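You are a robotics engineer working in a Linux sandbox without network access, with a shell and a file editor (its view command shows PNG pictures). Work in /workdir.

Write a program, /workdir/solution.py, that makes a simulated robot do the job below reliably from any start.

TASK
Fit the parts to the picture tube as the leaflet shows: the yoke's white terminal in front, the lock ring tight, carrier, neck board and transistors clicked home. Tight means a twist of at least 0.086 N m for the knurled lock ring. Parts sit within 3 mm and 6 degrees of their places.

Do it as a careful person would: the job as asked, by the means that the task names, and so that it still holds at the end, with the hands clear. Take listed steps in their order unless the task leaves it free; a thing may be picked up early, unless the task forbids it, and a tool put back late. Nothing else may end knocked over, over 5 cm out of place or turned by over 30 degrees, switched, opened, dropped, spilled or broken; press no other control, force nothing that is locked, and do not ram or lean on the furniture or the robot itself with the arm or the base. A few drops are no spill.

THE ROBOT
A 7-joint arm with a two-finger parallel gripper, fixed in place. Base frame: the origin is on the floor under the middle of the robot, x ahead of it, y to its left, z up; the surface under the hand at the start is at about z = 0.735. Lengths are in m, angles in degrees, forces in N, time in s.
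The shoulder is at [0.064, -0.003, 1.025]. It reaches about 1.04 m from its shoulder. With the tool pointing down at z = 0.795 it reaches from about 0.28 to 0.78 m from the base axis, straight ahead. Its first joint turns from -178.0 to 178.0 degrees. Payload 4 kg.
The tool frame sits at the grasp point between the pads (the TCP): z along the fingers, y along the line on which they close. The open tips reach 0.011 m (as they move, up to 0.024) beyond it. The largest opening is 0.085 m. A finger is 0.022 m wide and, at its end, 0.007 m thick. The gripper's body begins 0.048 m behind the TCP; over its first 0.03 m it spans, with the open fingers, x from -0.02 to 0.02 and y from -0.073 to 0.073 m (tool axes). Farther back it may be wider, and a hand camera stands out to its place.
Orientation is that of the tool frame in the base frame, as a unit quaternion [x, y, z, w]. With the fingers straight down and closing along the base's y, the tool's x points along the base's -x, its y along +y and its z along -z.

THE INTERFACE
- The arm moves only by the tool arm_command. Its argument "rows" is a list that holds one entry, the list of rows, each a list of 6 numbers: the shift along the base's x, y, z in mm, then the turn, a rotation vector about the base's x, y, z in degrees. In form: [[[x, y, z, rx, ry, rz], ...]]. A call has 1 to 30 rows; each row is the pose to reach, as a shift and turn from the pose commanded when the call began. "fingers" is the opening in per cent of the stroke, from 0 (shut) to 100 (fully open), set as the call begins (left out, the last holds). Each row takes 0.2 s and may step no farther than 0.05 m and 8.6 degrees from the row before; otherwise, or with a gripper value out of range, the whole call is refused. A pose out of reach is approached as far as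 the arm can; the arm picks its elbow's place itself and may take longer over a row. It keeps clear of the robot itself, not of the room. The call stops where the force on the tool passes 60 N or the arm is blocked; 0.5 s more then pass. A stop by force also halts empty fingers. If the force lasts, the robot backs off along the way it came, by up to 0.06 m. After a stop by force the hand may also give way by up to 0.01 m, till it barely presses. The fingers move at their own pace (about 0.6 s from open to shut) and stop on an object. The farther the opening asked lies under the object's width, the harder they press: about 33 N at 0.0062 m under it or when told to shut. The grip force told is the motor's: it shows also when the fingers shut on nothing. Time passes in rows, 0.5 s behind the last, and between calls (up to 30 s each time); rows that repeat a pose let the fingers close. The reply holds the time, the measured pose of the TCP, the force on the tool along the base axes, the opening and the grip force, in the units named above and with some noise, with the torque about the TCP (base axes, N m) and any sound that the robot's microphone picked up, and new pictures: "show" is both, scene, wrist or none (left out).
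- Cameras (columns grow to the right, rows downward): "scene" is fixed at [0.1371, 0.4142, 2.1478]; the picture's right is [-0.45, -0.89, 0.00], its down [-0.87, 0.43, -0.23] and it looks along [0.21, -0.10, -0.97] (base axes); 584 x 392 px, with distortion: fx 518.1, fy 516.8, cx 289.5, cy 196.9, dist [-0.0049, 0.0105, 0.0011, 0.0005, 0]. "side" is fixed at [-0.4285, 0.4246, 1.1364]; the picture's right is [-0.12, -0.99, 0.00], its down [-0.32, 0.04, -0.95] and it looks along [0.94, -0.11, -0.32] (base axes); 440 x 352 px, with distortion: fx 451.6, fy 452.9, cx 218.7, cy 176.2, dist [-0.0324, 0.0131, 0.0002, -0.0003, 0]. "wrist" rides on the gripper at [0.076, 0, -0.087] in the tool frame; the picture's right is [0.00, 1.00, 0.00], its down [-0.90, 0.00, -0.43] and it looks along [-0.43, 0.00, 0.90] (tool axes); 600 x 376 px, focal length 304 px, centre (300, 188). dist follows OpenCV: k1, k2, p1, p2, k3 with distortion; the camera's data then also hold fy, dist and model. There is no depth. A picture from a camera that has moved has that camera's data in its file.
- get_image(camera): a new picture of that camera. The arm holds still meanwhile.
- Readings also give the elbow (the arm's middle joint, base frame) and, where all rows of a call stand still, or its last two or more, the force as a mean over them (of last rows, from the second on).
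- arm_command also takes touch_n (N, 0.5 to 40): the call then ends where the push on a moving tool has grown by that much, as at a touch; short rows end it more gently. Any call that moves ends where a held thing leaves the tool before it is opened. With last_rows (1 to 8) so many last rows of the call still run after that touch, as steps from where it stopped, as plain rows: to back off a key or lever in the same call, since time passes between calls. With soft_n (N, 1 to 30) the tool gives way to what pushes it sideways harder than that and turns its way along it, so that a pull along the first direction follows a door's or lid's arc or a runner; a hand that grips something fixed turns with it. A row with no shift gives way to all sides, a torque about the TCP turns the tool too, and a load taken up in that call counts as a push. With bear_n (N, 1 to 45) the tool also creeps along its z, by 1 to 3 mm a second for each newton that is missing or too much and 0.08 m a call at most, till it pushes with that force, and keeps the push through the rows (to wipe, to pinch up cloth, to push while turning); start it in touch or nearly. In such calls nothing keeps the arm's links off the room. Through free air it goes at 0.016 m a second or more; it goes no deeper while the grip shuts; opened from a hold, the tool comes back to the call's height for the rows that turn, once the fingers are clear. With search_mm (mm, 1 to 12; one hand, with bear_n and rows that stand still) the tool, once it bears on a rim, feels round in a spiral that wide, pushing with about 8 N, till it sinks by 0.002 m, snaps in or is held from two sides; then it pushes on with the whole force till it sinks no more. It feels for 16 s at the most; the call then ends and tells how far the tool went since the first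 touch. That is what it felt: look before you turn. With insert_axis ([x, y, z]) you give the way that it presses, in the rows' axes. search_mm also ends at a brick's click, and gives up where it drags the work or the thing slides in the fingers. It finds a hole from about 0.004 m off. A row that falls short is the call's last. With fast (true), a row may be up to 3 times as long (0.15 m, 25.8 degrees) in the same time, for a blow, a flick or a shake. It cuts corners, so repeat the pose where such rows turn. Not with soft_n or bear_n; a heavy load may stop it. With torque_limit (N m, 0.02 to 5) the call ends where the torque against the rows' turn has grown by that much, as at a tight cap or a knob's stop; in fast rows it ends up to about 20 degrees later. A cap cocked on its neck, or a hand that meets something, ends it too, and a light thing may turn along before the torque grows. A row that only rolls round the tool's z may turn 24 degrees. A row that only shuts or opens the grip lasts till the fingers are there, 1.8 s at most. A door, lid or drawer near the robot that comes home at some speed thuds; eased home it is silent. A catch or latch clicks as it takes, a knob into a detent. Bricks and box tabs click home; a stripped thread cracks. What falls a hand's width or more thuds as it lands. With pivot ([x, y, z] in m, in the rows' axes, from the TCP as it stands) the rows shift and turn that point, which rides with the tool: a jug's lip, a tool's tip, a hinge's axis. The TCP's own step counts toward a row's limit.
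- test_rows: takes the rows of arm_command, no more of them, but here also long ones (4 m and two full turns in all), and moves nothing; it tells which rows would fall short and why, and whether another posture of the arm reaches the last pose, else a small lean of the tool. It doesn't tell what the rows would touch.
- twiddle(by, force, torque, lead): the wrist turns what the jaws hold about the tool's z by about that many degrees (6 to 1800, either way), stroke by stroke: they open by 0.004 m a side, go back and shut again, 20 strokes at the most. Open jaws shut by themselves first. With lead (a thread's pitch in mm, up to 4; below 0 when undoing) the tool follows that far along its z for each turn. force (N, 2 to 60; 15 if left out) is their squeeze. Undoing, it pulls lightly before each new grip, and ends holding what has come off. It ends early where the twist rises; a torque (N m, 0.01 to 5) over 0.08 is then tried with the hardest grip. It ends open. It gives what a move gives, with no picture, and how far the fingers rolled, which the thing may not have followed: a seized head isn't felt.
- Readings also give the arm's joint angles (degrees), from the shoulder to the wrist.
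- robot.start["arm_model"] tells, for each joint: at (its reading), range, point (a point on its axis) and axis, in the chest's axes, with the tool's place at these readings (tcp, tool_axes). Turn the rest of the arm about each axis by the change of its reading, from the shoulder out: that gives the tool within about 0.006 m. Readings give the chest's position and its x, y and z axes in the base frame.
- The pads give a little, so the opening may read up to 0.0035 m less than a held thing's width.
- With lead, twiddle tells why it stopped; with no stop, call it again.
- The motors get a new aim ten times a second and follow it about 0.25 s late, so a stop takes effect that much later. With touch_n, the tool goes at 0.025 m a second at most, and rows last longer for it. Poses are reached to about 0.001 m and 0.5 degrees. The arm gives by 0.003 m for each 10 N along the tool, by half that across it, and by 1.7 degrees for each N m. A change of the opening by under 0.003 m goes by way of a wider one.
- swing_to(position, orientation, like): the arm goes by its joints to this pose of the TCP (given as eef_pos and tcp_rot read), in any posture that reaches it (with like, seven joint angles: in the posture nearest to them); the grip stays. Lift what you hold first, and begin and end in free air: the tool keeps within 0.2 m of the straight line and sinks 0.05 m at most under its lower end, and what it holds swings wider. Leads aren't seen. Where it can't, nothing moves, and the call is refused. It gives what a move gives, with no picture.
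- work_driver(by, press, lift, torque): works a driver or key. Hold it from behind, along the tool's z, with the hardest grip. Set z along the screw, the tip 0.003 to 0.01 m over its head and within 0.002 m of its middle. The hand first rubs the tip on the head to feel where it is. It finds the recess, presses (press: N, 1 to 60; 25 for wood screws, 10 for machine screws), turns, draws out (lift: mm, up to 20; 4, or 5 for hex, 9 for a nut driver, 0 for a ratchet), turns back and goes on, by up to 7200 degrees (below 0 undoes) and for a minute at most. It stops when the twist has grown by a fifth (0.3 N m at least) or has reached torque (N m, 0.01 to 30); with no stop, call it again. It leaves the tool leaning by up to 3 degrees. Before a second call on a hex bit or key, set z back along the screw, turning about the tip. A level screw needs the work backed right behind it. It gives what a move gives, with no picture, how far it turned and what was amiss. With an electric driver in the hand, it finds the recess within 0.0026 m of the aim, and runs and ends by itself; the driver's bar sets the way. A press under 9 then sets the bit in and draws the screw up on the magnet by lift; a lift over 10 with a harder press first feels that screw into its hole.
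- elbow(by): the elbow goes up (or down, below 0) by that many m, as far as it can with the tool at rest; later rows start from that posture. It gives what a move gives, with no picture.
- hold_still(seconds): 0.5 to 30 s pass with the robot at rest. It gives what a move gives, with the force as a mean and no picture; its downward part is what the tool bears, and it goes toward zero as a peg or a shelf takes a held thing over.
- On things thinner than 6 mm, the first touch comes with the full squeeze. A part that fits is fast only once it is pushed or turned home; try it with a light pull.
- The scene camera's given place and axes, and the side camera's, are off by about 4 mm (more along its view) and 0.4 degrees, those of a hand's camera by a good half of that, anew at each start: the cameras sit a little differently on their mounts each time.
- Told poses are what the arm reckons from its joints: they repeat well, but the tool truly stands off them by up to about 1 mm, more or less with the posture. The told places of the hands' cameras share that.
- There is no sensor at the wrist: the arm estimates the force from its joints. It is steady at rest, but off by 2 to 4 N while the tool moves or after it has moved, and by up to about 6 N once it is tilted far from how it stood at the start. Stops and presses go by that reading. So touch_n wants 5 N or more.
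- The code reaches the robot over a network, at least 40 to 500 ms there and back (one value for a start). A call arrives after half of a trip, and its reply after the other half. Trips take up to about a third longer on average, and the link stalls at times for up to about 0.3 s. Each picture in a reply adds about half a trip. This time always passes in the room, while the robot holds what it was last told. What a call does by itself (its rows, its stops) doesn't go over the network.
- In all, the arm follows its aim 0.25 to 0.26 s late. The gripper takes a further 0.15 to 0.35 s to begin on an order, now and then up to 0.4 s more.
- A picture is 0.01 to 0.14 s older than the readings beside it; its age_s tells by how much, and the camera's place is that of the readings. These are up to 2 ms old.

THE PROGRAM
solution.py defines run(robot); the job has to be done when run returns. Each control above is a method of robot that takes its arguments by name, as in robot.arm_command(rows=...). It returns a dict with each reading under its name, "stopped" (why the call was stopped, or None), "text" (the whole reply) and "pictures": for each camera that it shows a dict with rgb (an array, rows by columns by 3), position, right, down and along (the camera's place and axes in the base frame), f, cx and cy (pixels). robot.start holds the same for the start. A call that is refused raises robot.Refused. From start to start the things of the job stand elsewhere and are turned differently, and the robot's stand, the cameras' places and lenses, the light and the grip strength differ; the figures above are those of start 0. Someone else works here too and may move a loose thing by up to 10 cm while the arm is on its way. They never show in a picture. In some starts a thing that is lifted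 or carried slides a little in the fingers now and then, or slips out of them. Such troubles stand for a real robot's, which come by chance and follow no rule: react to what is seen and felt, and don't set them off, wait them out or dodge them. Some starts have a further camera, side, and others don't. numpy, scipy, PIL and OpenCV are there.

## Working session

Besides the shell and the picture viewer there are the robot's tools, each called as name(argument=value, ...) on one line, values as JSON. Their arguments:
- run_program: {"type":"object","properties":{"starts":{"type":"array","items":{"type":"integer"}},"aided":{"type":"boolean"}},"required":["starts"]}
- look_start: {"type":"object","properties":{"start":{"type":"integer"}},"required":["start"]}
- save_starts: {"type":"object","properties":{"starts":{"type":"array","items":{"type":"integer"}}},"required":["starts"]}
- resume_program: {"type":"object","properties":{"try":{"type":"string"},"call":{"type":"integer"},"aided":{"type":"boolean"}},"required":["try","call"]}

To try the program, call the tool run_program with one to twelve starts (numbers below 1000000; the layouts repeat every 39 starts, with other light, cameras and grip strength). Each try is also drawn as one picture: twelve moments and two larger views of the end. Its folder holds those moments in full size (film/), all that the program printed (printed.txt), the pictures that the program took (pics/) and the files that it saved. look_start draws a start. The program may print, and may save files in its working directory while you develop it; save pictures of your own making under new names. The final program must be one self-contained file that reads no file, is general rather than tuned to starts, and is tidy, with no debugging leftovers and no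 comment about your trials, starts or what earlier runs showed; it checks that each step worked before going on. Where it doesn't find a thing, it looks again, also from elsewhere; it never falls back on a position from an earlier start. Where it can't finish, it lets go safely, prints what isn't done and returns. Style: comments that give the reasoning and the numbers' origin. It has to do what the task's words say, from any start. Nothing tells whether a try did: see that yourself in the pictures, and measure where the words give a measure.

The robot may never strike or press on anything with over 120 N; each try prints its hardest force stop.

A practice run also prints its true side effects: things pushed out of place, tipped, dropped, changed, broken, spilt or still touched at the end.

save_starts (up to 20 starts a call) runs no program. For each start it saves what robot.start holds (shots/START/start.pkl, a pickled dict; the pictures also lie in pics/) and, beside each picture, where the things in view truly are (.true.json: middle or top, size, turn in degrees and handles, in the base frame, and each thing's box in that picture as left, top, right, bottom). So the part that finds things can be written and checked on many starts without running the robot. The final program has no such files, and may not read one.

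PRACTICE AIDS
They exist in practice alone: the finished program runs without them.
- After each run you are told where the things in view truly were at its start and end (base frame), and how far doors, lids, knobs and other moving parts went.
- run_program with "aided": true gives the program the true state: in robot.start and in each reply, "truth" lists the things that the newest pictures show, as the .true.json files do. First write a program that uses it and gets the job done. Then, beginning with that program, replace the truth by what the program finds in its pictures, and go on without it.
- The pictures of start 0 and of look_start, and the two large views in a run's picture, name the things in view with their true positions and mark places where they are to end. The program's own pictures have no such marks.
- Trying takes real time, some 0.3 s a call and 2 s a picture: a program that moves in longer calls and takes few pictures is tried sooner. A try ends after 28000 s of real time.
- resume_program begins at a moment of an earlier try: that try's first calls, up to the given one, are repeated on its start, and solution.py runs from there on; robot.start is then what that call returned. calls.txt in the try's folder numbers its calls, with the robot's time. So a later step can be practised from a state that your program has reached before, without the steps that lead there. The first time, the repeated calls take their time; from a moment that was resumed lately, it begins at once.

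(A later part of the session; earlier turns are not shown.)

```bash
cd /workdir; cat src/30_vision*
```

```text
# ------------------------------------------------------------------------------------------ vision

LIKELY = 0.22  # the least merit taken for a part; one in plain view gets 0.5 to 0.85, a blurred one less
FAINT = 4.0  # the slope, in levels a pixel, at which an edge stands out from the grain of a picture

# Hue as log(red / green) and log(blue / green) with grey at 0, then the range of log brightness.  All are
# taken relative to the mat in the same camera, which cancels the light's and the camera's cast.
COLOURS = {"mat": (-0.14, 0.15, -1.2, 0.3), "cradle": (-0.25, -0.15, -1.8, -0.2), "glass": (0, 0, -1.6, 0),
           "black": (0.04, -0.02, -3, -0.7), "white": (0, 0, -0.9, 1), "cream": (0.02, -0.07, -1.4, 1),
           "metal": (0.04, -0.04, -1.5, 1), "copper": (0.43, -0.33, -2, -0.6), "board": (0.3, -0.47, -1.6, 0),
           "orange": (0.45, -0.6, -1.8, 0.1), "red": (0.92, -0.07, -2.2, 0), "green": (-0.5, -0.5, -2.4, -0.2),
           "blue": (-0.28, 0.62, -2.2, 0)}


def fingertip(opening):
    """How far the fingertips reach beyond the TCP; the linkage draws them back as it opens."""
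    return np.interp(opening, [0, 12, 28, 42, 52, 66, 85], [24.1, 24.3, 23.9, 22.6, 20.6, 17.7, 11.3])


def lookup(image, pixels):
    """The image's values at any array of pixels, interpolated; 0 outside."""
    flat = np.asarray(pixels, np.float32).reshape(-1, 2)
    padded = np.resize(flat, (len(flat) // 512 + 1, 512, 2))
    values = cv2.remap(image, padded, None, cv2.INTER_LINEAR).reshape(-1, *image.shape[2:])
    return values[:len(flat)].reshape(*np.shape(pixels)[:-1], *image.shape[2:])


class Lens:
    """What is learnt about the wrist camera: how it sits off its told place, and its colour cast."""

    def __init__(self):
        self.offset = np.eye(4)
        self.mat_colour = np.array([105.0, 120, 135])


class View:
    """One picture of the wrist camera."""

    def __init__(self, picture, tool, opening, lens):
        self.rgb, self.focal = picture["rgb"], picture["f"]
        self.centre = np.array([picture["cx"], picture["cy"]]) - 0.5  # pixel middles lie at half numbers
        axes = np.stack([picture["right"], picture["down"], picture["along"]], 1)
        self.told = pose(np.array(picture["position"]) * 1000, Rotation.from_matrix(axes).as_rotvec(degrees=True))
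        self.tool, self.opening, self.lens = tool, opening, lens
        self.maps = {}

    @property
    def camera(self):
        return self.told @ self.lens.offset

    def pixels(self, points):
        camera = self.camera
        local = (points - camera[:3, 3]) @ camera[:3, :3]
        return local[..., :2] / np.maximum(local[..., 2:], 1) * self.focal + self.centre

    def on_level(self, pixels, height):
        """Where the rays through these pixels meet a level plane."""
        camera = self.camera
        rays = np.insert((pixels - self.centre) / self.focal, 2, 1, axis=-1) @ camera[:3, :3].T
        return camera[:3, 3] + rays * (height - camera[2, 3]) / np.minimum(rays[..., 2:], -1e-3)

    def eye(self, place):
        return moved(inv(place), self.camera[:3, 3])

    @cached_property
    def smooth(self):
        # The root evens out the contrast of edges in light and in shade.
        return cv2.GaussianBlur(16 * np.sqrt(self.rgb.astype(np.float32) + 4), (0, 0), 0.7)

    @cached_property
    def tones(self):
        """Each pixel's hue and brightness, in the measure of COLOURS."""
        logs = np.log((cv2.GaussianBlur(self.rgb, (0, 0), 0.7) + 10.0) / (self.lens.mat_colour + 10))
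        return np.dstack([logs[..., ::2] - logs[..., 1:2] + COLOURS["mat"][:2], logs.mean(2)])

    @cached_property
    def fingers(self):
        """A mask of the fingers, their links and the picture's margin."""
        mask = np.ones(self.rgb.shape[:2], np.uint8)
        mask[3:-3, 3:-3] = 0
        half, tip = self.opening / 2, fingertip(self.opening)
        for side in (1, -1):
            pad = grid([-11.5, 11.5], [half - 1, half + 8], [tip + 1, tip - 38])
            links = np.concatenate([grid([-14, 14], [half - 1, half + 20], [tip - 36]), grid([-20, 20], [8, 73], [-48])])
            back = grid([-11.5, 11.5], [half + 8, half + 15], [tip - 22, tip - 38])
            for corners in (np.concatenate([pad, back]), links):
                pixels = self.pixels(moved(self.tool, corners * [1, side, 1]))
                cv2.fillConvexPoly(mask, cv2.convexHull(np.round(pixels).astype(np.int32)), 1)
        return 1 - mask.astype(np.float32)

    @cached_property
    def slopes(self):
        """At each pixel the cosine and sine of twice the slope's direction, faded where there is no clear edge."""
        dx, dy = (cv2.Sobel(self.smooth, -1, *order) / 8 for order in ((1, 0), (0, 1)))
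        xx, yy, xy = (cv2.GaussianBlur((a * b).sum(2), (0, 0), 0.6) for a, b in ((dx, dx), (dy, dy), (dx, dy)))
        return np.dstack([xx - yy, 2 * xy]) / (xx + yy + FAINT ** 2)[..., None]

    def grain(self, pixels, normals, blur):
        """From 1 where a clear edge runs across the normal to -1 where one runs along it."""
        if blur not in self.maps:
            self.maps[blur] = cv2.GaussianBlur(self.slopes, (0, 0), blur + 0.01)
        x, y = normals.T
        return (lookup(self.maps[blur], pixels) * np.stack([x * x - y * y, 2 * x * y], 1)).sum(-1)

    def likeness(self, colour):
        """A map of how well each pixel suits a colour (0 to 1); shade and gloss change its strength, not its hue."""
        if colour not in self.maps:
            *hue, darkest, brightest = COLOURS[colour]
            hue, chroma, light = np.array(hue), self.tones[..., :2], self.tones[..., 2]
            strength = np.clip(chroma @ hue / (hue @ hue + 1e-6), 0.6, 1.5)
            off = norm(chroma - strength[..., None] * hue, axis=2) / (0.1 + 0.1 * norm(hue))
            beyond = np.maximum(np.maximum(darkest - light, light - brightest), 0) / 0.2
            suits = np.exp(-(off ** 2 + beyond ** 2) / 2).astype(np.float32)
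            if colour != "mat":  # the mat is half way to blue and to grey: what suits it better counts less
                suits *= np.minimum(suits / (self.likeness("mat") + 1e-3), 1) ** 2
            self.maps[colour] = suits
        return self.maps[colour]

    def shows(self, points, others=()):
        """Which points are in the picture and hidden neither by the hand nor by other (shape, place) pairs."""
        pixels = self.pixels(points)
        inside = ((pixels > 3) & (pixels < np.array(self.rgb.shape[1::-1]) - 4)).all(-1)
        local = moved(inv(self.tool), points)
        # The camera looks in between the pads, so they never hide what lies between them.
        between = (np.abs(local[:, 1]) < self.opening / 2 + 0.5) & (local[:, 2] > -15) & (local[:, 0] > -35)
        seen = inside & (between | (lookup(self.fingers, pixels) > 0.5))
        for shape, place in others:
            eye = self.eye(place)
            rays = moved(inv(place), points) - eye
            seen &= shape.cast(eye, unit(rays))[0] > norm(rays, axis=1) - 0.3
        return seen

    def outline(self, shape, place, others=()):
        """The shape's visible edge points (in its own frame), their weights and the edges' normals in the picture."""
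        points, directions, weights = shape.outline(self.eye(place))
        seen = self.shows(moved(place, points), others)
        points, directions = points[seen], directions[seen]
        run = self.pixels(moved(place, points + directions)) - self.pixels(moved(place, points - directions))
        # Points crowd where an edge is seen end-on or several line up.  So each is weighed by the length that it
        # stands for, and a patch of the picture as wide as their spacing holds a weight of 1.5 at most.
        scale = self.focal / norm(self.eye(place) - shape.middle)
        weights = weights[seen] * np.minimum(norm(run, axis=1) / (2 * scale), 1)
        patch = np.unique(np.round(self.pixels(moved(place, points)) / (scale * shape.spacing)) @ [1, 1e4], return_inverse=True)[1]
        return points, weights / np.maximum(np.bincount(patch, weights)[patch] / 1.5, 1), unit(run)[:, ::-1] * [1, -1]

    def nearest_edges(self, pixels, normals, reach):
        """How far along each normal the nearest clear edge lies, and how clear it is (0 to 1)."""
        offsets = steps(reach + 1, 0.5)
        line = pixels[:, None] + offsets[:, None] * normals[:, None]
        along = normals[:, None, ::-1] * [1, -1]
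        profile = sum(lookup(self.smooth, line + k * along) for k in (-1, 0, 1)) / 3
        slope, offsets = norm(profile[:, 2:] - profile[:, :-2], axis=2), offsets[2:-2]
        before, here, after = slope[:, :-2], slope[:, 1:-1], slope[:, 2:]
        clear = here ** 2 / (here ** 2 + FAINT ** 2) * ((here >= before) & (here > after))
        best = np.arange(len(pixels)), (clear * here ** 0.25 * np.exp(-(offsets / reach) ** 2)).argmax(1)
        top = 0.25 * (before - after)[best] / np.minimum((before - 2 * here + after)[best], -1e-6)
        return offsets[best[1]] + np.clip(top, -0.25, 0.25), clear[best]


def solve(misses, spread, start):
    """Robust least squares: misses(x) gives (pixel misses, weights, scale); x is drawn to 0 within its spread."""
    x = start.copy()
    nudges = np.eye(len(x)) * 0.01
    for _ in range(3):
        miss, weight, scale = misses(x)
        slopes = np.stack([(misses(x + nudge)[0] - miss) / 0.01 for nudge in nudges], 1)
        # Neighbouring edge points err together, so each counts as if it were good to about 1 px.
        weighted = slopes.T * (weight / (1 + (miss / scale) ** 2) ** 2)
        x -= np.linalg.solve(weighted @ slopes + np.diag(spread ** -2.0), weighted @ miss + x / spread ** 2)
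    return x


def fit(views, shape, start, spread, others=(), reaches=(3, 2, 1.5, 1.5), loose_lens=False):
    """The place near start at which the shape's edges fall on the views' edges.

    spread tells how far it may shift (x, y, z) and turn (x, y, z) in its own frame.  With loose_lens the
    camera's offset is fitted too, within 4 mm and 0.5 degrees: twice what its told place is off by.
    """
    lens, first = views[0].lens, views[0].lens.offset
    spread = np.array([*spread, *([4, 4, 4, 0.5, 0.5, 0.5] if loose_lens else [])], float)
    pivot, x = pose(shape.middle), np.zeros(len(spread))

    def place_at(x):
        if loose_lens:
            lens.offset = first @ pose(x[6:9], x[9:])
        return start @ pivot @ pose(x[:3], x[3:6]) @ inv(pivot)

    for reach in reaches:
        place, matches, weights = place_at(x), [], []
        for view in views:
            points, weight, normals = view.outline(shape, place, others)
            pixels = view.pixels(moved(place, points))
            off, clear = view.nearest_edges(pixels, normals, reach)
            matches.append((view, points, pixels + off[:, None] * normals, normals))
            weights.append(weight * clear)

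        def misses(x):
            place = place_at(x)
            miss = [((view.pixels(moved(place, points)) - target) * normals).sum(1)
                    for view, points, target, normals in matches]
            return np.concatenate(miss), np.concatenate(weights), 0.6 * reach

        x = solve(misses, spread, x)
    return place_at(x)


def support(views, shape, place, others=()):
    """The weight of the shape's edge points that meet an edge in the views, and the weight of all that show."""
    met = shown = 0
    for view in views:
        points, weights, normals = view.outline(shape, place, others)
        pixels = view.pixels(moved(place, points))
        off, clear = view.nearest_edges(pixels, normals, 1.5)
        met += weights @ (np.exp(-(off / 0.9) ** 2) * np.sqrt(clear * np.maximum(view.grain(pixels, normals, 0), 0)))
        shown += weights.sum()
    return met, shown


def tint(view, shape, place, shifts, others=()):
    """How well the picture suits each of the shape's colours (0 to 1), for each shift of its place."""
    points, colours = shape.patches(view.eye(place))
    points = moved(place, points)
    seen = view.shows(points, others)
    names, counts = np.unique(colours[seen], return_counts=True)
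    # A colour of which only a sliver shows is blurred into its neighbours, so it is left out.
    shares = [lookup(view.likeness(name), view.pixels(points[seen & (colours == name)][:40] + shifts[:, None])).mean(1)
              for name, count in zip(names, counts) if count >= min(8, counts.max())]
    return np.exp(np.log(np.add(shares, 0.01)).mean(0)) if shares else np.zeros(len(shifts))


def merit(views, shape, place, others=()):
    """How sure it is (0 to 1) that the shape is at this place: it needs both its edges and its colours."""
    met, shown = support(views, shape, place, others)
    colour = np.mean([tint(view, shape, place, np.zeros((1, 3)), others)[0] for view in views])
    # The 10 keeps a sliver that shows beside a finger from passing for the whole part.
    return met / (shown + 10) * min(0.1 + 1.5 * colour, 1)


def scan(views, shape, seeds, shifts, step, others=()):
    """Tries every seed pose at every shift (a grid with this step); gives each seed's best place, best first."""
    def scores(view, seed):
        points, weights, normals = view.outline(shape, seed, others)
        if len(points) < 12:
            return np.zeros(len(shifts))
        some = slice(None, None, len(points) // 200 + 1)
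        blur = round(0.4 * step * view.focal / norm(view.eye(seed) - shape.middle))
        edges = view.grain(view.pixels(moved(seed, points[some]) + shifts[:, None]), normals[some], blur)
        return edges @ weights[some] / (weights[some].sum() + 10) + 0.3 * tint(view, shape, seed, shifts, others)

    totals = [(sum(scores(view, seed) for view in views), seed) for seed in seeds]
    return [pose(shifts[total.argmax()]) @ seed for total, seed in sorted(totals, key=lambda entry: -entry[0].max()) if total.any()]


def best_fit(views, shape, starts, spread, others=()):
    """Fits from each start; gives the best place and its merit."""
    places = [fit(views, shape, start, spread, others) for start in starts]
    return max(((place, merit(views, shape, place, others)) for place in places),
               key=lambda entry: entry[1], default=(None, 0))


def calibrate(views, tube):
    """Finds the camera's offset and gives the tube's place, from views of it between which the hand has turned.

    Each view alone has the tube displaced by that offset, which turns with the hand while the tube stays.
    """
    shifts = grid(steps(18, 1.5), steps(18, 1.5), [0])
    seen = [fit([view], TUBE, scan([view], TUBE, [tube], shifts, 1.5)[0], [3, 3, 5, 0.01, 0.01, 1], (), (5, 4, 3, 2)) for view in views]
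    terms = np.vstack([np.hstack([np.eye(3, 2), -view.told[:3, :3]]) for view in views])
    x, y, *offset = np.linalg.lstsq(terms, np.concatenate([place[:3, 3] for place in seen]), rcond=None)[0]
    views[0].lens.offset = pose(offset)
    start = pose((x, y, 0), (0, 0, yaw_of(tube)))
    return fit(views, TUBE, start, [3, 3, 0.01, 0.01, 0.01, 2], (), (4, 3, 2, 2, 1.5, 1.5), True)


def mark_of(view, shape, place, others):
    """The outline of what stands out from the shape's round body."""
    outline = view.outline(shape, place, others)
    return [values[shape.body.gap(outline[0]) > 0.3] for values in outline]


def best_turn(views, part, place, half, others):
    """Turns a marked part about its axis, by half at most, to where the views best bear out its mark.

    Gives that place, and its lead over any clearly different turn (a mark in plain view leads by 4 or more).
    """
    shape, sectors, fine = part.shape, steps(half, 12), np.arange(-6, 6)
    angles, evidence = sectors[:, None] + fine, np.zeros((len(sectors), len(fine)))
    turns = np.array([spin(angle)[:3, :3].T for angle in fine])
    for view, (k, sector) in product(views, enumerate(sectors)):
        turned = place @ spin(sector)
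        points, weights, normals = mark_of(view, shape, turned, others)
        faces = shape.patches(view.eye(turned))[0]
        faces = faces[(shape.body.gap(faces) > 0.3) & view.shows(moved(turned, faces), others)]
        if len(points):
            pixels = view.pixels(moved(turned, points @ turns))
            # An edge that a turn only slides along itself could as well be a rim of something else.
            telling = 0.3 + np.abs((unit(pixels[-1] - pixels[0]) * normals).sum(1))
            colour = lookup(view.likeness(shape.solids[-1].colour), view.pixels(moved(turned, faces @ turns))).mean(1) \
                if len(faces) else 1
            evidence[k] += view.grain(pixels, normals, 0.7) @ (weights * telling) * np.minimum(0.2 + 1.3 * colour, 1)
    evidence -= np.minimum(np.abs(angles) / 6, 2)  # where little shows, the turn that was expected wins
    best = angles.flat[evidence.argmax()]
    return place @ spin(best), evidence.max() - evidence[np.abs(wrap(angles - best, part.period)) > 12].max()


def sightings(view, part, possible):
    """The possible spots where edges in all of the part's colours come thickest, best first."""
    shape, (rows, columns) = part.shape, view.fingers.shape
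    spots = view.on_level(grid(range(rows), range(columns))[:, ::-1], part.level + shape.middle[2]).reshape(rows, columns, 3)
    edges = norm(view.slopes, axis=2) * view.fingers * possible(spots)
    size = 0.3 * shape.size * view.focal / (view.camera[2, 3] - part.level)
    shares = [cv2.GaussianBlur(view.likeness(colour) * edges, (0, 0), size) for colour in set(shape.patches(np.array([0, -99, 380]))[1])]
    density = np.prod(shares, 0) ** (1 / len(shares))
    peaks = (density == cv2.dilate(density, np.ones((int(4 * size),) * 2))) & (density > 0.005)
    return spots[peaks][np.argsort(-density[peaks])]


def attitudes(part, tilt):
    """The ways that the part can lie at this tilt, near enough to each other for a search to take over."""
    if tilt in (0, 180):
        return [spin(yaw) @ pose(turn=(tilt, 0, 0)) for yaw in (range(0, part.period, 15) if part.angular else [0])]
    sides = range(0, part.period, 90) if part.angular else [0]
    return [spin(way) @ pose(turn=(tilt, 0, 0)) @ spin(side) for side in sides
            for way in range(0, 360, 15 if part.angular or tilt > 45 else 30)]


def home_in(views, shape, places, others):
    """Rocks the places about each axis and slides them along the line of sight, by ever less, keeping the best."""
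    for angle in (12, 8, 5):
        seeds = []
        for place in places:
            middle = moved(place, shape.middle)
            changes = [pose(unit(middle - views[-1].camera[:3, 3]) * depth) for depth in (-angle / 2, 0, angle / 2)]
            changes += [pose(turn=angle * axis) for axis in (*np.eye(3), *-np.eye(3))]
            seeds += [pose(middle) @ change @ pose(-middle) @ place for change in changes]
        step = angle / 8
        places = scan(views, shape, seeds, grid(steps(3, 1), steps(3, 1), [0]) * step, step, others)[:3]
    return places


def as_laid_out(part, place):
    return tilt_of(place) < 1 and abs(place[2, 3] - part.level) < 2


def locate(views, part, guess, reach, tilts, others):
    """Looks for a loose part within reach of a guess at its place; gives its place and the merit of that.

    The last view is searched and all are fitted.  One view leaves height and tilt unsure, so a place other
    than upright on the part's own level has to earn its keep: its merit is docked.
    """
    view, shape, step = views[-1], part.shape, max(1.5, reach / 10)
    shifts, pixel = grid(steps(reach, step), steps(reach, step), [0]), view.pixels(moved(guess, shape.middle))
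    grounds, near = [BENCH, MAT] + [PEG_BOARD] * bool(part.holder), norm(view.eye(guess)) < FAR

    def starts(tilt, levels):
        seeds = []
        for way, level in product(attitudes(part, tilt), levels):
            attitude = spin(yaw_of(guess)) @ way
            middle = moved(attitude, shape.middle)
            seeds.append(pose(view.on_level(pixel, level + middle[2] - shape.foot(attitude)) - middle) @ attitude)
        rough = scan(views, shape, seeds, shifts, step, others)[:4 if tilt else 2]
        return scan(views, shape, rough, shifts / 5, step / 5, others) if reach > 15 else rough

    def consider(places, spread, docked):
        place, score = best_fit(views, shape, places, spread, others)
        if score > LIKELY and part.marked:
            turned, _ = best_turn(views, part, place, part.period / 2, others)
            place, score = best_fit(views, shape, [turned], spread, others)
        return place, score - docked

    upright, loose = part.spread(3, 0.3, 0.01, 5), part.spread(4, 5, 8, 8)
    options = [consider(starts(0, [part.level]), upright, 0)]
    place, score = options[0]
    if score > 0.6 or not tilts:
        return place, score
    options += [consider(starts(0, [level]), upright, 0.04 / len(views)) for level in grounds if part.stands and level != part.level]
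    for places in [[guess] + [place] * (place is not None), *(starts(tilt, grounds if near else [MAT]) for tilt in tilts)]:
        if near:
            places = places[:1] + home_in(views, shape, places, others)
        options.append(consider(places, loose, 0.1 / len(views)))
    place, score = max(options, key=lambda option: option[1])
    if score > LIKELY and tilt_of(place) > 45:  # what has fallen over touches the ground, which is known better
        lift = min((level - shape.foot(place) for level in (*grounds, FOAM)), key=abs)
        place = raised(place, lift * (abs(lift) < 2.5))
    return place, score


def census(views, parts, tilts, others, possible):
    """Gives a place for each part found in the views; tilts(part) and possible(spots) tell where to look."""
    leads, finds = [], []
    for part, view in product({part.shape: part for part in parts}.values(), views):
        leads += [(rank, part, view, spot) for rank, spot in enumerate(sightings(view, part, possible)[:7])]

    def share_out(least):
        """Each part takes the best find of its shape that no better find has claimed the spot of."""
        places, spots = {}, []
        for score, shape, place in sorted(finds, key=lambda find: -find[0]):
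            spot = moved(place, shape.middle)
            takers = [part for part in parts if part.shape is shape and part not in places]
            if takers and score > least and all(norm((spot - other)[:2]) > 22 for other in spots):
                places[takers[0]] = place
                spots.append(spot)
        return places, spots

    # One ring-shaped part can pass for another up to a merit of 0.65, and more easily if it may be tilted.
    # So all that stand upright claim their spots first, and only the rest is looked for at a tilt.
    for tilted, enough in ((False, 0.7), (True, 0.42)):
        for _, part, view, spot in sorted(leads, key=lambda lead: lead[0]):
            places, spots = share_out(enough)
            if all(norm((spot - other)[:2]) > 25 for other in spots) \
                    and any(twin.shape is part.shape and twin not in places for twin in parts):
                place, score = locate([view], part, pose(spot - part.shape.middle), 30, tilts(part) if tilted else [], others)
                if score > LIKELY and (possible(middle := moved(place, [part.shape.middle])) & view.shows(middle)).all():
                    finds.append((score, part.shape, place))
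    return share_out(LIKELY)[0]


def find_mat(picture):
    """The mat's rough place from the overhead camera, and how clearly it stands out.

    The mat is the one large oblong that is bluer than the wood round it.
    """
    cell = 5
    span = steps(1000, cell)
    axes = np.stack([picture["right"], picture["down"], picture["along"]])
    local = (grid(span + 400, span, [MAT]) - np.array(picture["position"]) * 1000) @ axes.T
    matrix = np.array([[picture["f"], 0, picture["cx"]], [0, picture.get("fy", picture["f"]), picture["cy"]], [0, 0, 1]])
    pixels = cv2.projectPoints(local, np.zeros(3), np.zeros(3), matrix, np.array(picture.get("dist", [0] * 5), float))[0]
    rgb = lookup(picture["rgb"].astype(np.float32), pixels.reshape(len(span), len(span), 2)) + 20
    blue = np.clip(np.log(rgb[..., 2] / rgb[..., 0]), -0.25, 0.25)
    sizes = [np.round(2 * MAT_SHAPE.high[1::-1] / cell).astype(int) + 12 * k for k in (-1, 0, 1)]
    best = (-np.inf,)
    for yaw in range(-90, 90, 2):
        level = cv2.warpAffine(blue, cv2.getRotationMatrix2D((len(span) // 2,) * 2, -yaw, 1), blue.shape)
        sums = np.diff([cv2.boxFilter(level, -1, tuple(size), normalize=False) for size in sizes], axis=0)
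        inside, outside = sums / np.diff(np.prod(sizes, 1))[:, None, None]  # two bands along the mat's edge
        i, j = np.unravel_index((inside - outside).argmax(), blue.shape)
        best = max(best, (inside[i, j] - outside[i, j], yaw, span[i], span[j]))
    contrast, yaw, x, y = best
    place = pose((400, 0, 0), (0, 0, yaw)) @ pose((x, y, 0))
    return place @ spin(180 * (place[:2, 3] @ place[:2, 1] < 0)), contrast


def find_leaflet(views, mat):
    """The middle of the leaflet's foot: the line behind the mat, 420 long, at which bare bench turns to white paper."""
    def contrast(foot, half):
        spots = moved(foot, grid(steps(half, 10), [-4, 4], [0]))
        white = np.max([lookup(view.likeness("white"), view.pixels(spots)) for view in views], 0)
        return white[1::2].sum() - white[::2].sum()

    lines = (mat @ pose((0, across, BENCH), (0, 0, yaw)) for across, yaw in product(range(210, 300, 2), steps(12, 1)))
    line = max(lines, key=lambda foot: contrast(foot, 400))
    return max((line @ pose((along, 0, 0)) for along in steps(250, 10)), key=lambda foot: contrast(foot, 210))
```

```bash
cd /workdir; cat src/40_arm*; cat src/dev.py
```

```text
# --------------------------------------------------------------------------------------------- arm

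# From the arm's model: its first two axes meet here, the links are 420 and 314 long, and the wrist's
# middle lies 310 behind the TCP.  712 of the full 734 keeps the elbow bent.
SHOULDER, UPPER_ARM, FOREARM, HAND, STRETCH = np.array([60.0, 0, 1025]), 420, 314, 310, 712
DOWN = pose(turn=(180, 0, 0))  # fingers down, camera toward +x
LEAN_COST = 0.7  # what a degree of lean counts against a grip, in the measure of Grip.cost


class Setback(Exception):
    """A step did not work; the reason is the message."""


class OutOfReach(Setback):
    pass


def lean_of(tool):
    return 180 - tilt_of(tool)


def bearing(place):
    return np.degrees(np.arctan2(place[1] - SHOULDER[1], place[0] - SHOULDER[0]))


def split(tool):
    """The tool's lean off the vertical (a rotation vector) and its roll: 0 with the camera on the far side."""
    axis = np.cross([0, 0, -1], tool[:3, 2])
    lean = unit(axis) * np.degrees(np.arctan2(norm(axis), -tool[2, 2]))
    return lean, wrap(yaw_of(pose(turn=-lean) @ tool) - bearing(tool[:3, 3]))


def join(place, lean, roll):
    return pose(place, lean) @ spin(roll + bearing(place)) @ DOWN


def to_wrist(tool):
    return tool[:3, 3] - HAND * tool[:3, 2] - SHOULDER


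def strained(tool):
    """Whether the elbow would be too straight, or joint 6 within 7 degrees of its end at 117."""
    wrist = to_wrist(tool)
    length = max(norm(wrist), 200)
    if length > STRETCH:
        return True
    rise = np.arcsin(wrist[2] / length) - np.arccos((length ** 2 + FOREARM ** 2 - UPPER_ARM ** 2) / (2 * length * FOREARM))
    return np.array([*np.cos(rise) * unit(wrist[:2]), np.sin(rise)]) @ tool[:3, 2] < np.cos(np.radians(110))


def reachable(tool):
    """Whether the arm is at ease there: the wrist off the body and the bench, joint 7 off its end at 175."""
    wrist = to_wrist(tool)
    return norm(wrist) > 260 and norm(wrist[:2]) > 150 and lean_of(tool) < 62 and abs(split(tool)[1]) < 150 and not strained(tool)


def within_reach(tool):
    """The same place, with the fingers pointing outward as far as it takes to reach it."""
    lean, tool = spin(bearing(tool[:3, 3])), tool.copy()
    outward = (lean @ pose(turn=(0, -0.5, 0)) @ inv(lean))[:3, :3]
    for _ in range(100):
        if not strained(tool):
            break
        tool[:3, :3] = outward @ tool[:3, :3]
    return tool


def hand_points(opening):
    """Points on the fingers, their links, the palm, the camera and the wrist, in the tool's frame."""
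    half, tip = opening / 2, fingertip(opening)
    finger = np.concatenate([grid(steps(11, 5.5), [half, half + 7], tip - np.arange(0, 21, 5)),
                             grid(steps(11, 11), [half, half + 15], [tip - 28, tip - 38]),
                             grid(steps(20, 20), [half + 15, half + 30], [-35, -48, -78])])
    wrist = [moved(spin(angle), grid([48], [0], np.arange(-100, -300, -45))) for angle in range(0, 360, 30)]
    return np.concatenate([finger, finger * [1, -1, 1], grid(steps(20, 5), steps(20, 5), [-48]),
                           grid([45, 68, 92], steps(46, 23), [-72, -112]), *wrist])


def hold(grip, lean, tips, aside):
    """The tool's pose in a part's frame.

    A lean about the closing axis points the fingers toward the camera's side.  Their lower corner is then at
    the height tips, and the part's axis crosses their end this far aside of its middle.  Fingers that are
    nearly square to that axis reach 4 past it instead.
    """
    sine = np.sin(np.radians(lean))
    return (pose((grip.middle, 0, tips + 11 * abs(sine) - aside * sine), (0, 0, grip.heading)) @ pose(turn=(0, -lean, 0))
            @ DOWN @ pose((aside, 0, 4 * (abs(lean) > 60) - fingertip(grip.width))))


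def ways_to_hold(part):
    """All grips, best first: their cost, how much of the part's side the pads cover, and hold's arguments."""
    ways, leans = [], [*steps(30, 5), *np.outer([37, 45, 52, 60, 75, 90], [1, -1]).flat]
    for grip, lean, (rank, tips), aside in product(part.grips, leans, enumerate(part.tips), steps(6, 3)):
        sine = np.sin(np.radians(lean))
        cover = part.shape.high[2] - (tips + 11 * abs(sine) - aside * sine)
        # Pads that cover under 3 tend to ride up over the part; 6 leaves room for the arm's and the camera's errors.
        if cover > 1.7:
            cost = grip.cost + 6 * rank + 0.6 * abs(aside) + 5 * max(6 - cover, 0)
            ways.append((cost, cover, grip, lean, tips, aside))
    return sorted(ways, key=lambda way: way[0] + LEAN_COST * abs(way[3]))


def pinches(part, held, width):
    """Whether a pad, taken 1.5 larger all round, would meet the part's mark before it meets its side."""
    if not part.marked:
        return False
    x, y, z = moved(held, part.shape.mark).T
    return ((np.abs(x) < 12.5) & (np.abs(y) > width / 2 + 0.1) & (z < fingertip(width) + 1.5)).any()


def route(start, goals, step=40):
    """Poses from start through the goals.  The roll never passes 180, where the seventh joint ends."""
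    poses = []
    for goal in goals:
        first, last = (np.array([*tool[:3, 3], *split(tool)[0], split(tool)[1]]) for tool in (start, goal))
        turn = abs(last[6] - first[6]) + norm(last[3:6] - first[3:6]) + abs(bearing(last) - bearing(first))
        for between in np.linspace(first, last, int(max(norm(last[:3] - first[:3]) / step, turn / 6)) + 2)[1:]:
            poses.append(within_reach(join(between[:3], between[3:6], between[6])))
        start = goal
    return poses


class Arm:
    """The robot's controls in terms of poses."""

    def __init__(self, robot):
        self.robot, self.lens, self.clicks = robot, Lens(), 0
        self.note(robot.start, True)

    def note(self, reply, adrift):
        """Takes in a reply; adrift says that the commanded pose is now the measured one."""
        self.reply, self.opening = reply, reply["width"] * 1000
        self.tool = pose(np.array(reply["eef_pos"]) * 1000, Rotation.from_quat(reply["tcp_rot"]).as_rotvec(degrees=True))
        self.clicks += any(line.startswith("heard") and ("snap" in line or "click" in line)
                           for line in reply["text"].splitlines())
        if adrift:
            self.aim = self.tool.copy()

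    @property
    def wound_up(self):
        """Whether joints 1 and 3 have wound up against each other, or joint 7 is near its end."""
        joints = np.abs(self.reply["joint angles"])
        return joints[2] > 50 or joints[6] > 155

    def call(self, control, **arguments):
        try:
            return control(**arguments)
        except self.robot.Refused as refusal:
            raise Setback(str(refusal)) from refusal

    def send(self, poses, look=False, **options):
        """Runs through the poses; tells whether it got to the last."""
        while poses:
            # A call takes 30 rows, and a rotation vector is only unambiguous under 180 degrees.
            turns = [turn_of(tool @ inv(self.aim)) for tool in poses[:30]]
            count = next((k for k, turn in enumerate(turns) if k and norm(turn) > 160), len(turns))
            rows = [[*map(float, tool[:3, 3] - self.aim[:3, 3]), *map(float, turn)] for tool, turn in zip(poses, turns[:count])]
            last, poses = poses[count - 1], poses[count:]
            reply = self.call(self.robot.arm_command, rows=[rows], show="wrist" if look and not poses else "none", **options)
            short = bool(reply["stopped"]) or "out of reach" in reply["text"]
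            self.aim = last
            self.note(reply, short)
            if short:
                return False
        return True

    def move(self, *goals, opening=None, step=40, **options):
        """A move through free air, with one more row at the end for the arm to come to rest."""
        if opening is not None:
            options["fingers"] = min(100.0, opening / 0.85)
        poses = route(self.aim, goals, step)
        if not self.send(poses + poses[-1:], **options):
            raise Setback(self.reply["stopped"]) if self.reply["stopped"] else OutOfReach("a pose was out of reach")

    def settle(self, goal):
        """The joints stick by up to 1 mm; aiming past the goal by most of the miss brings that under 0.4."""
        for _ in range(3):
            miss = goal[:3, 3] - self.tool[:3, 3]
            if norm(miss[:2]) < 0.4:
                break
            self.send([pose(0.7 * miss) @ self.aim] * 2)

    def feel(self, shift, force, **options):
        """Goes slowly by a shift, and no farther than to a touch of this force; tells whether it touched."""
        count = int(np.clip(np.ceil(norm(shift) / 2), 1, 30))
        return not self.send([pose(np.array(shift) * (k + 1) / count) @ self.aim for k in range(count)], touch_n=force, **options)

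    def set_fingers(self, opening, **options):
        self.send([self.aim] * 4, fingers=min(100.0, opening / 0.85), **options)

    def swing(self, tool):
        """Goes to a pose in the plain posture, elbow up and no joint wound up; failing that, straight there."""
        like = [float(angle) for angle in (bearing(tool[:3, 3]), 30, 0, 65, 0, 85, split(tool)[1])]
        try:
            self.note(self.robot.swing_to(position=list(tool[:3, 3] / 1000), like=like,
                                          orientation=list(Rotation.from_matrix(tool[:3, :3]).as_quat())), True)
        except self.robot.Refused:
            self.move(tool)

    def twist(self, by, torque):
        """Turns what is between the fingers along a thread of pitch 2; gives how far, and whether it came tight."""
        self.note(self.call(self.robot.twiddle, by=by, force=15, torque=torque, lead=2 if by > 0 else -2), True)
        return abs(self.reply["fingers rolled"]), "twist" in (self.reply["stopped"] or "")

    def view(self):
        """The wrist picture that came with the last reply, or else a new one."""
        if "wrist" not in self.reply["pictures"]:
            self.send([self.aim], look=True)
        return View(self.reply["pictures"]["wrist"], self.tool, self.opening, self.lens)




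# ===== development only =====
import pickle, sys, time, builtins, traceback
np.set_printoptions(suppress=True,precision=1,linewidth=200)
REC=[]; LOG=open('log.txt','w'); J=[None]; T0=time.time()
DROP={}; FRAC=(0.1,0.95); SEED=0  # DROPS
class Abort(Exception): pass
def log(*a): print(f"{J[0].arm.reply['t']:6.1f}",*a,file=LOG,flush=True)
def _tpose(t):
    P=pose((*np.array(t['centre'][:2])*1000,t['foot_top_z'][0]*1000),(0,0,t['yaw']))
    if 'clamp' in t['name']: P=P@pose((-3.6,0,0))
    if 'tube' in t['name']: P[2,3]=0
    return P
def _err(part,place):
    job=J[0]; T=[t for t in job.arm.reply.get('truth') or [] if all(w in t['name'] for w in part.name.split()) and (part.name!='yoke' or 'clamp' not in t['name'])]
    if not T or place is None or 'fix' not in SC: return ''
    t=min(T,key=lambda t:norm((_tpose(t)-place)[:3,3])); d=SC['fix']@_tpose(t)
    return f"ERR{(place-d)[:3,3]@job.tube[:3,:3]} y{wrap(yaw_of(inv(d)@place),part.period or 1):.1f} truetilt {t['tilt']}"
def _rel(place,to=None):
    if place is None: return None
    d=inv(J[0].tube if to is None else to)@place
    return f"{d[:3,3]} y{yaw_of(d):.1f} t{tilt_of(d):.1f}"
_view=Arm.view
def view(self):
    v=_view(self); job=J[0]; f=sys._getframe(1)
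    if f.f_code.co_name=='look_from': f=f.f_back
    if f.f_code.co_name=='<listcomp>': f=f.f_back
    REC.append((f.f_code.co_name,self.reply['pictures']['wrist'],self.tool,self.opening,self.reply.get('truth'),self.lens.offset.copy(),self.lens.mat_colour.copy(),
      dict(n=len(job.fitted),tube=job.tube,held=job.held,width=job.width,place=job.places.get(job.parts[min(15,len(job.fitted))]),gripped=job.gripped)))
    return v
Arm.view=view
_note=Arm.note
def note(self,reply,adrift):
    _note(self,reply,adrift)
    if J[0]:
        for l in reply['text'].split('\n'):
            if l.startswith(('heard','fingers rolled')) or 'out of reach' in l or 'first touch' in l: log('     >',l[:200])
        if reply['stopped']: log('     > STOP',reply['stopped'][:70].replace('stopped in ',''),'w',round(self.opening,1),'F',reply['ft_force'],'at',moved(inv(J[0].tube),self.tool[:3,3]))
        if reply['t']>4000 or time.time()-T0>3500: raise Abort('time')
Arm.note=note
def wrapm(cls,name,after):
    f=getattr(cls,name)
    def g(self,*a,**k):
        t=time.process_time(); r=f(self,*a,**k); SC['dt']=time.process_time()-t; after(self,r,*a,**k); return r
    setattr(cls,name,g)
SC={}
_bf=best_fit
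def best_fit(views,shape,starts,spread,others=()):
    r=_bf(views,shape,starts,spread,others); SC.setdefault('s',[]).append(round(float(r[1]),2)); return r
def scores():
    return SC.pop('s',[])[-6:]
_loc=locate
def locate(views,part,guess,reach,*a):
    r=_loc(views,part,guess,reach,*a)
    if reach!=30: log(f'  locate#{len(REC)-1}',len(views),reach,_rel(r[0]),round(r[1],2),scores(),_err(part,r[0]))
    else: scores()
    return r
def _fix(s,r):
    if s.robot.start.get('truth'): SC['fix']=s.tube@inv(_tpose(s.robot.start['truth'][0]))
    log('begun: mat',_rel(s.mat),'leaflet',_rel(s.leaflet,s.mat))
wrapm(Job,'begin',_fix)
_bt=best_turn
def best_turn(views,part,place,half,others):
    r=_bt(views,part,place,half,others)
    if sys._getframe(1).f_code.co_name!='consider': log('    turn',len(views),round(yaw_of(inv(place)@r[0])),'lead',round(r[1],1))
    return r
wrapm(Job,'take_stock',lambda s,r,*a:log('stock: missing',[p.name for p in s.parts[len(s.fitted):] if p not in s.places],f"{SC['dt']:.0f}s"))
wrapm(Job,'plan',lambda s,r,p,place:log('  plan',r and (f"c{r.cost:.0f} w{r.width} lean {lean_of(r.tool):.0f} roll {split(r.tool)[1]:.0f} inpart {_rel(r.tool@DOWN,place)}"),f"{SC['dt']:.1f}s"))
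def _fetched(s,r,p):
    log('  fetched w',round(s.arm.opening,1),'J',np.round(s.arm.reply['joint angles']).astype(int))
    if 'rng' not in SC:
        SC['rng']=np.random.default_rng(int(s.robot.start['pictures']['wrist']['rgb'].sum())+SEED); SC['drop']={q:SC['rng'].uniform(*FRAC) for q in s.parts if SC['rng'].random()<DROP.get(q.name.split()[-1],DROP.get('*',0))}
    if p in SC['drop']:
        f=SC['drop'].pop(p); a=at_least(s.arm.aim,HIGH); t=s.landing(p,s.held,s.width,s.rest(p),p.period); b=at_least(s.over(0,0,HIGH) if t is None else t,HIGH)
        R=route(a,[b]); k=max(0,int(f*len(R))-2)
        s.arm.send(route(s.arm.aim,[a])+R[:k]); s.arm.send((R[k:k+4]+R[-1:])[:4],fingers=min(100,(s.width+15)/.85)); log('  DROPPED',round(f,2),_rel(s.arm.tool)); s.arm.set_fingers(0)
        raise Setback('dropped on purpose')
wrapm(Job,'fetch',_fetched)
def _felt(s,r,shift,*a):
    if not r and abs((s.tool-s.aim)[2,3])>1.3: log('    lag',(s.tool-s.aim)[:3,3],'shift',np.array(shift,float))
wrapm(Arm,'feel',_felt)
wrapm(Job,'set_down',lambda s,r,p:log('  set down',_rel(s.places.get(p))))
wrapm(Arm,'swing',lambda s,r,p:log('  swing J',np.round(s.reply['joint angles']).astype(int)))
_ih=Job.in_hand
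def in_hand(s,view,p):
    old=s.held; r=_ih(s,view,p); d=inv(old)@s.held
    log(f'  in_hand#{len(REC)-1}',r,'change',(s.held-old)[:3,3],f'y{yaw_of(d):.1f} t{tilt_of(d):.1f}',scores(),_err(p,view.tool@s.held)); return r
Job.in_hand=in_hand
_tr=Job.track
def track(s,view,others=()):
    old=s.tube; scores(); _tr(s,view,others)
    sc=scores()
    if s.tube is not old or sc[-1]<0.5: log('    track',_rel(s.tube,old),sc)
Job.track=track
wrapm(Job,'inspect',lambda s,r,p,*g:log(f'  inspect#{len(REC)-1}',r,_rel(s.places[p],s.seat(p)) if p in s.places else None,scores(),_err(p,s.places.get(p))))
_rl=Job.release
def release(s,p):
    log('  release at',s.held is not None and _rel(s.arm.tool@s.held,s.seat(p)) or '-','F',s.arm.reply['ft_force']); _rl(s,p)
Job.release=release
_in=Job.install
def install(s,p):
    log('==',p.name); SC['bad']=0; _in(s,p)
Job.install=install
_init=Job.__init__
def init(s,robot):
    _init(s,robot); J[0]=s
Job.__init__=init
_print=print
def print(*a,**k):
    _print(*a,**k)
    if 'file' not in k and J[0]:
        log('!!!!',*a); SC['bad']=SC.get('bad',0)+1
        if SC['bad']>5: raise Abort('setbacks')
_run=run
def run(robot):
    try: _run(robot)
    except Abort as e: _print('ABORT',e)
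    finally:
        log('end; real',round(time.time()-T0))
        pickle.dump((robot.start.get('truth'),J[0].mat,J[0].tube,REC),open('rec.pkl','wb'))
```

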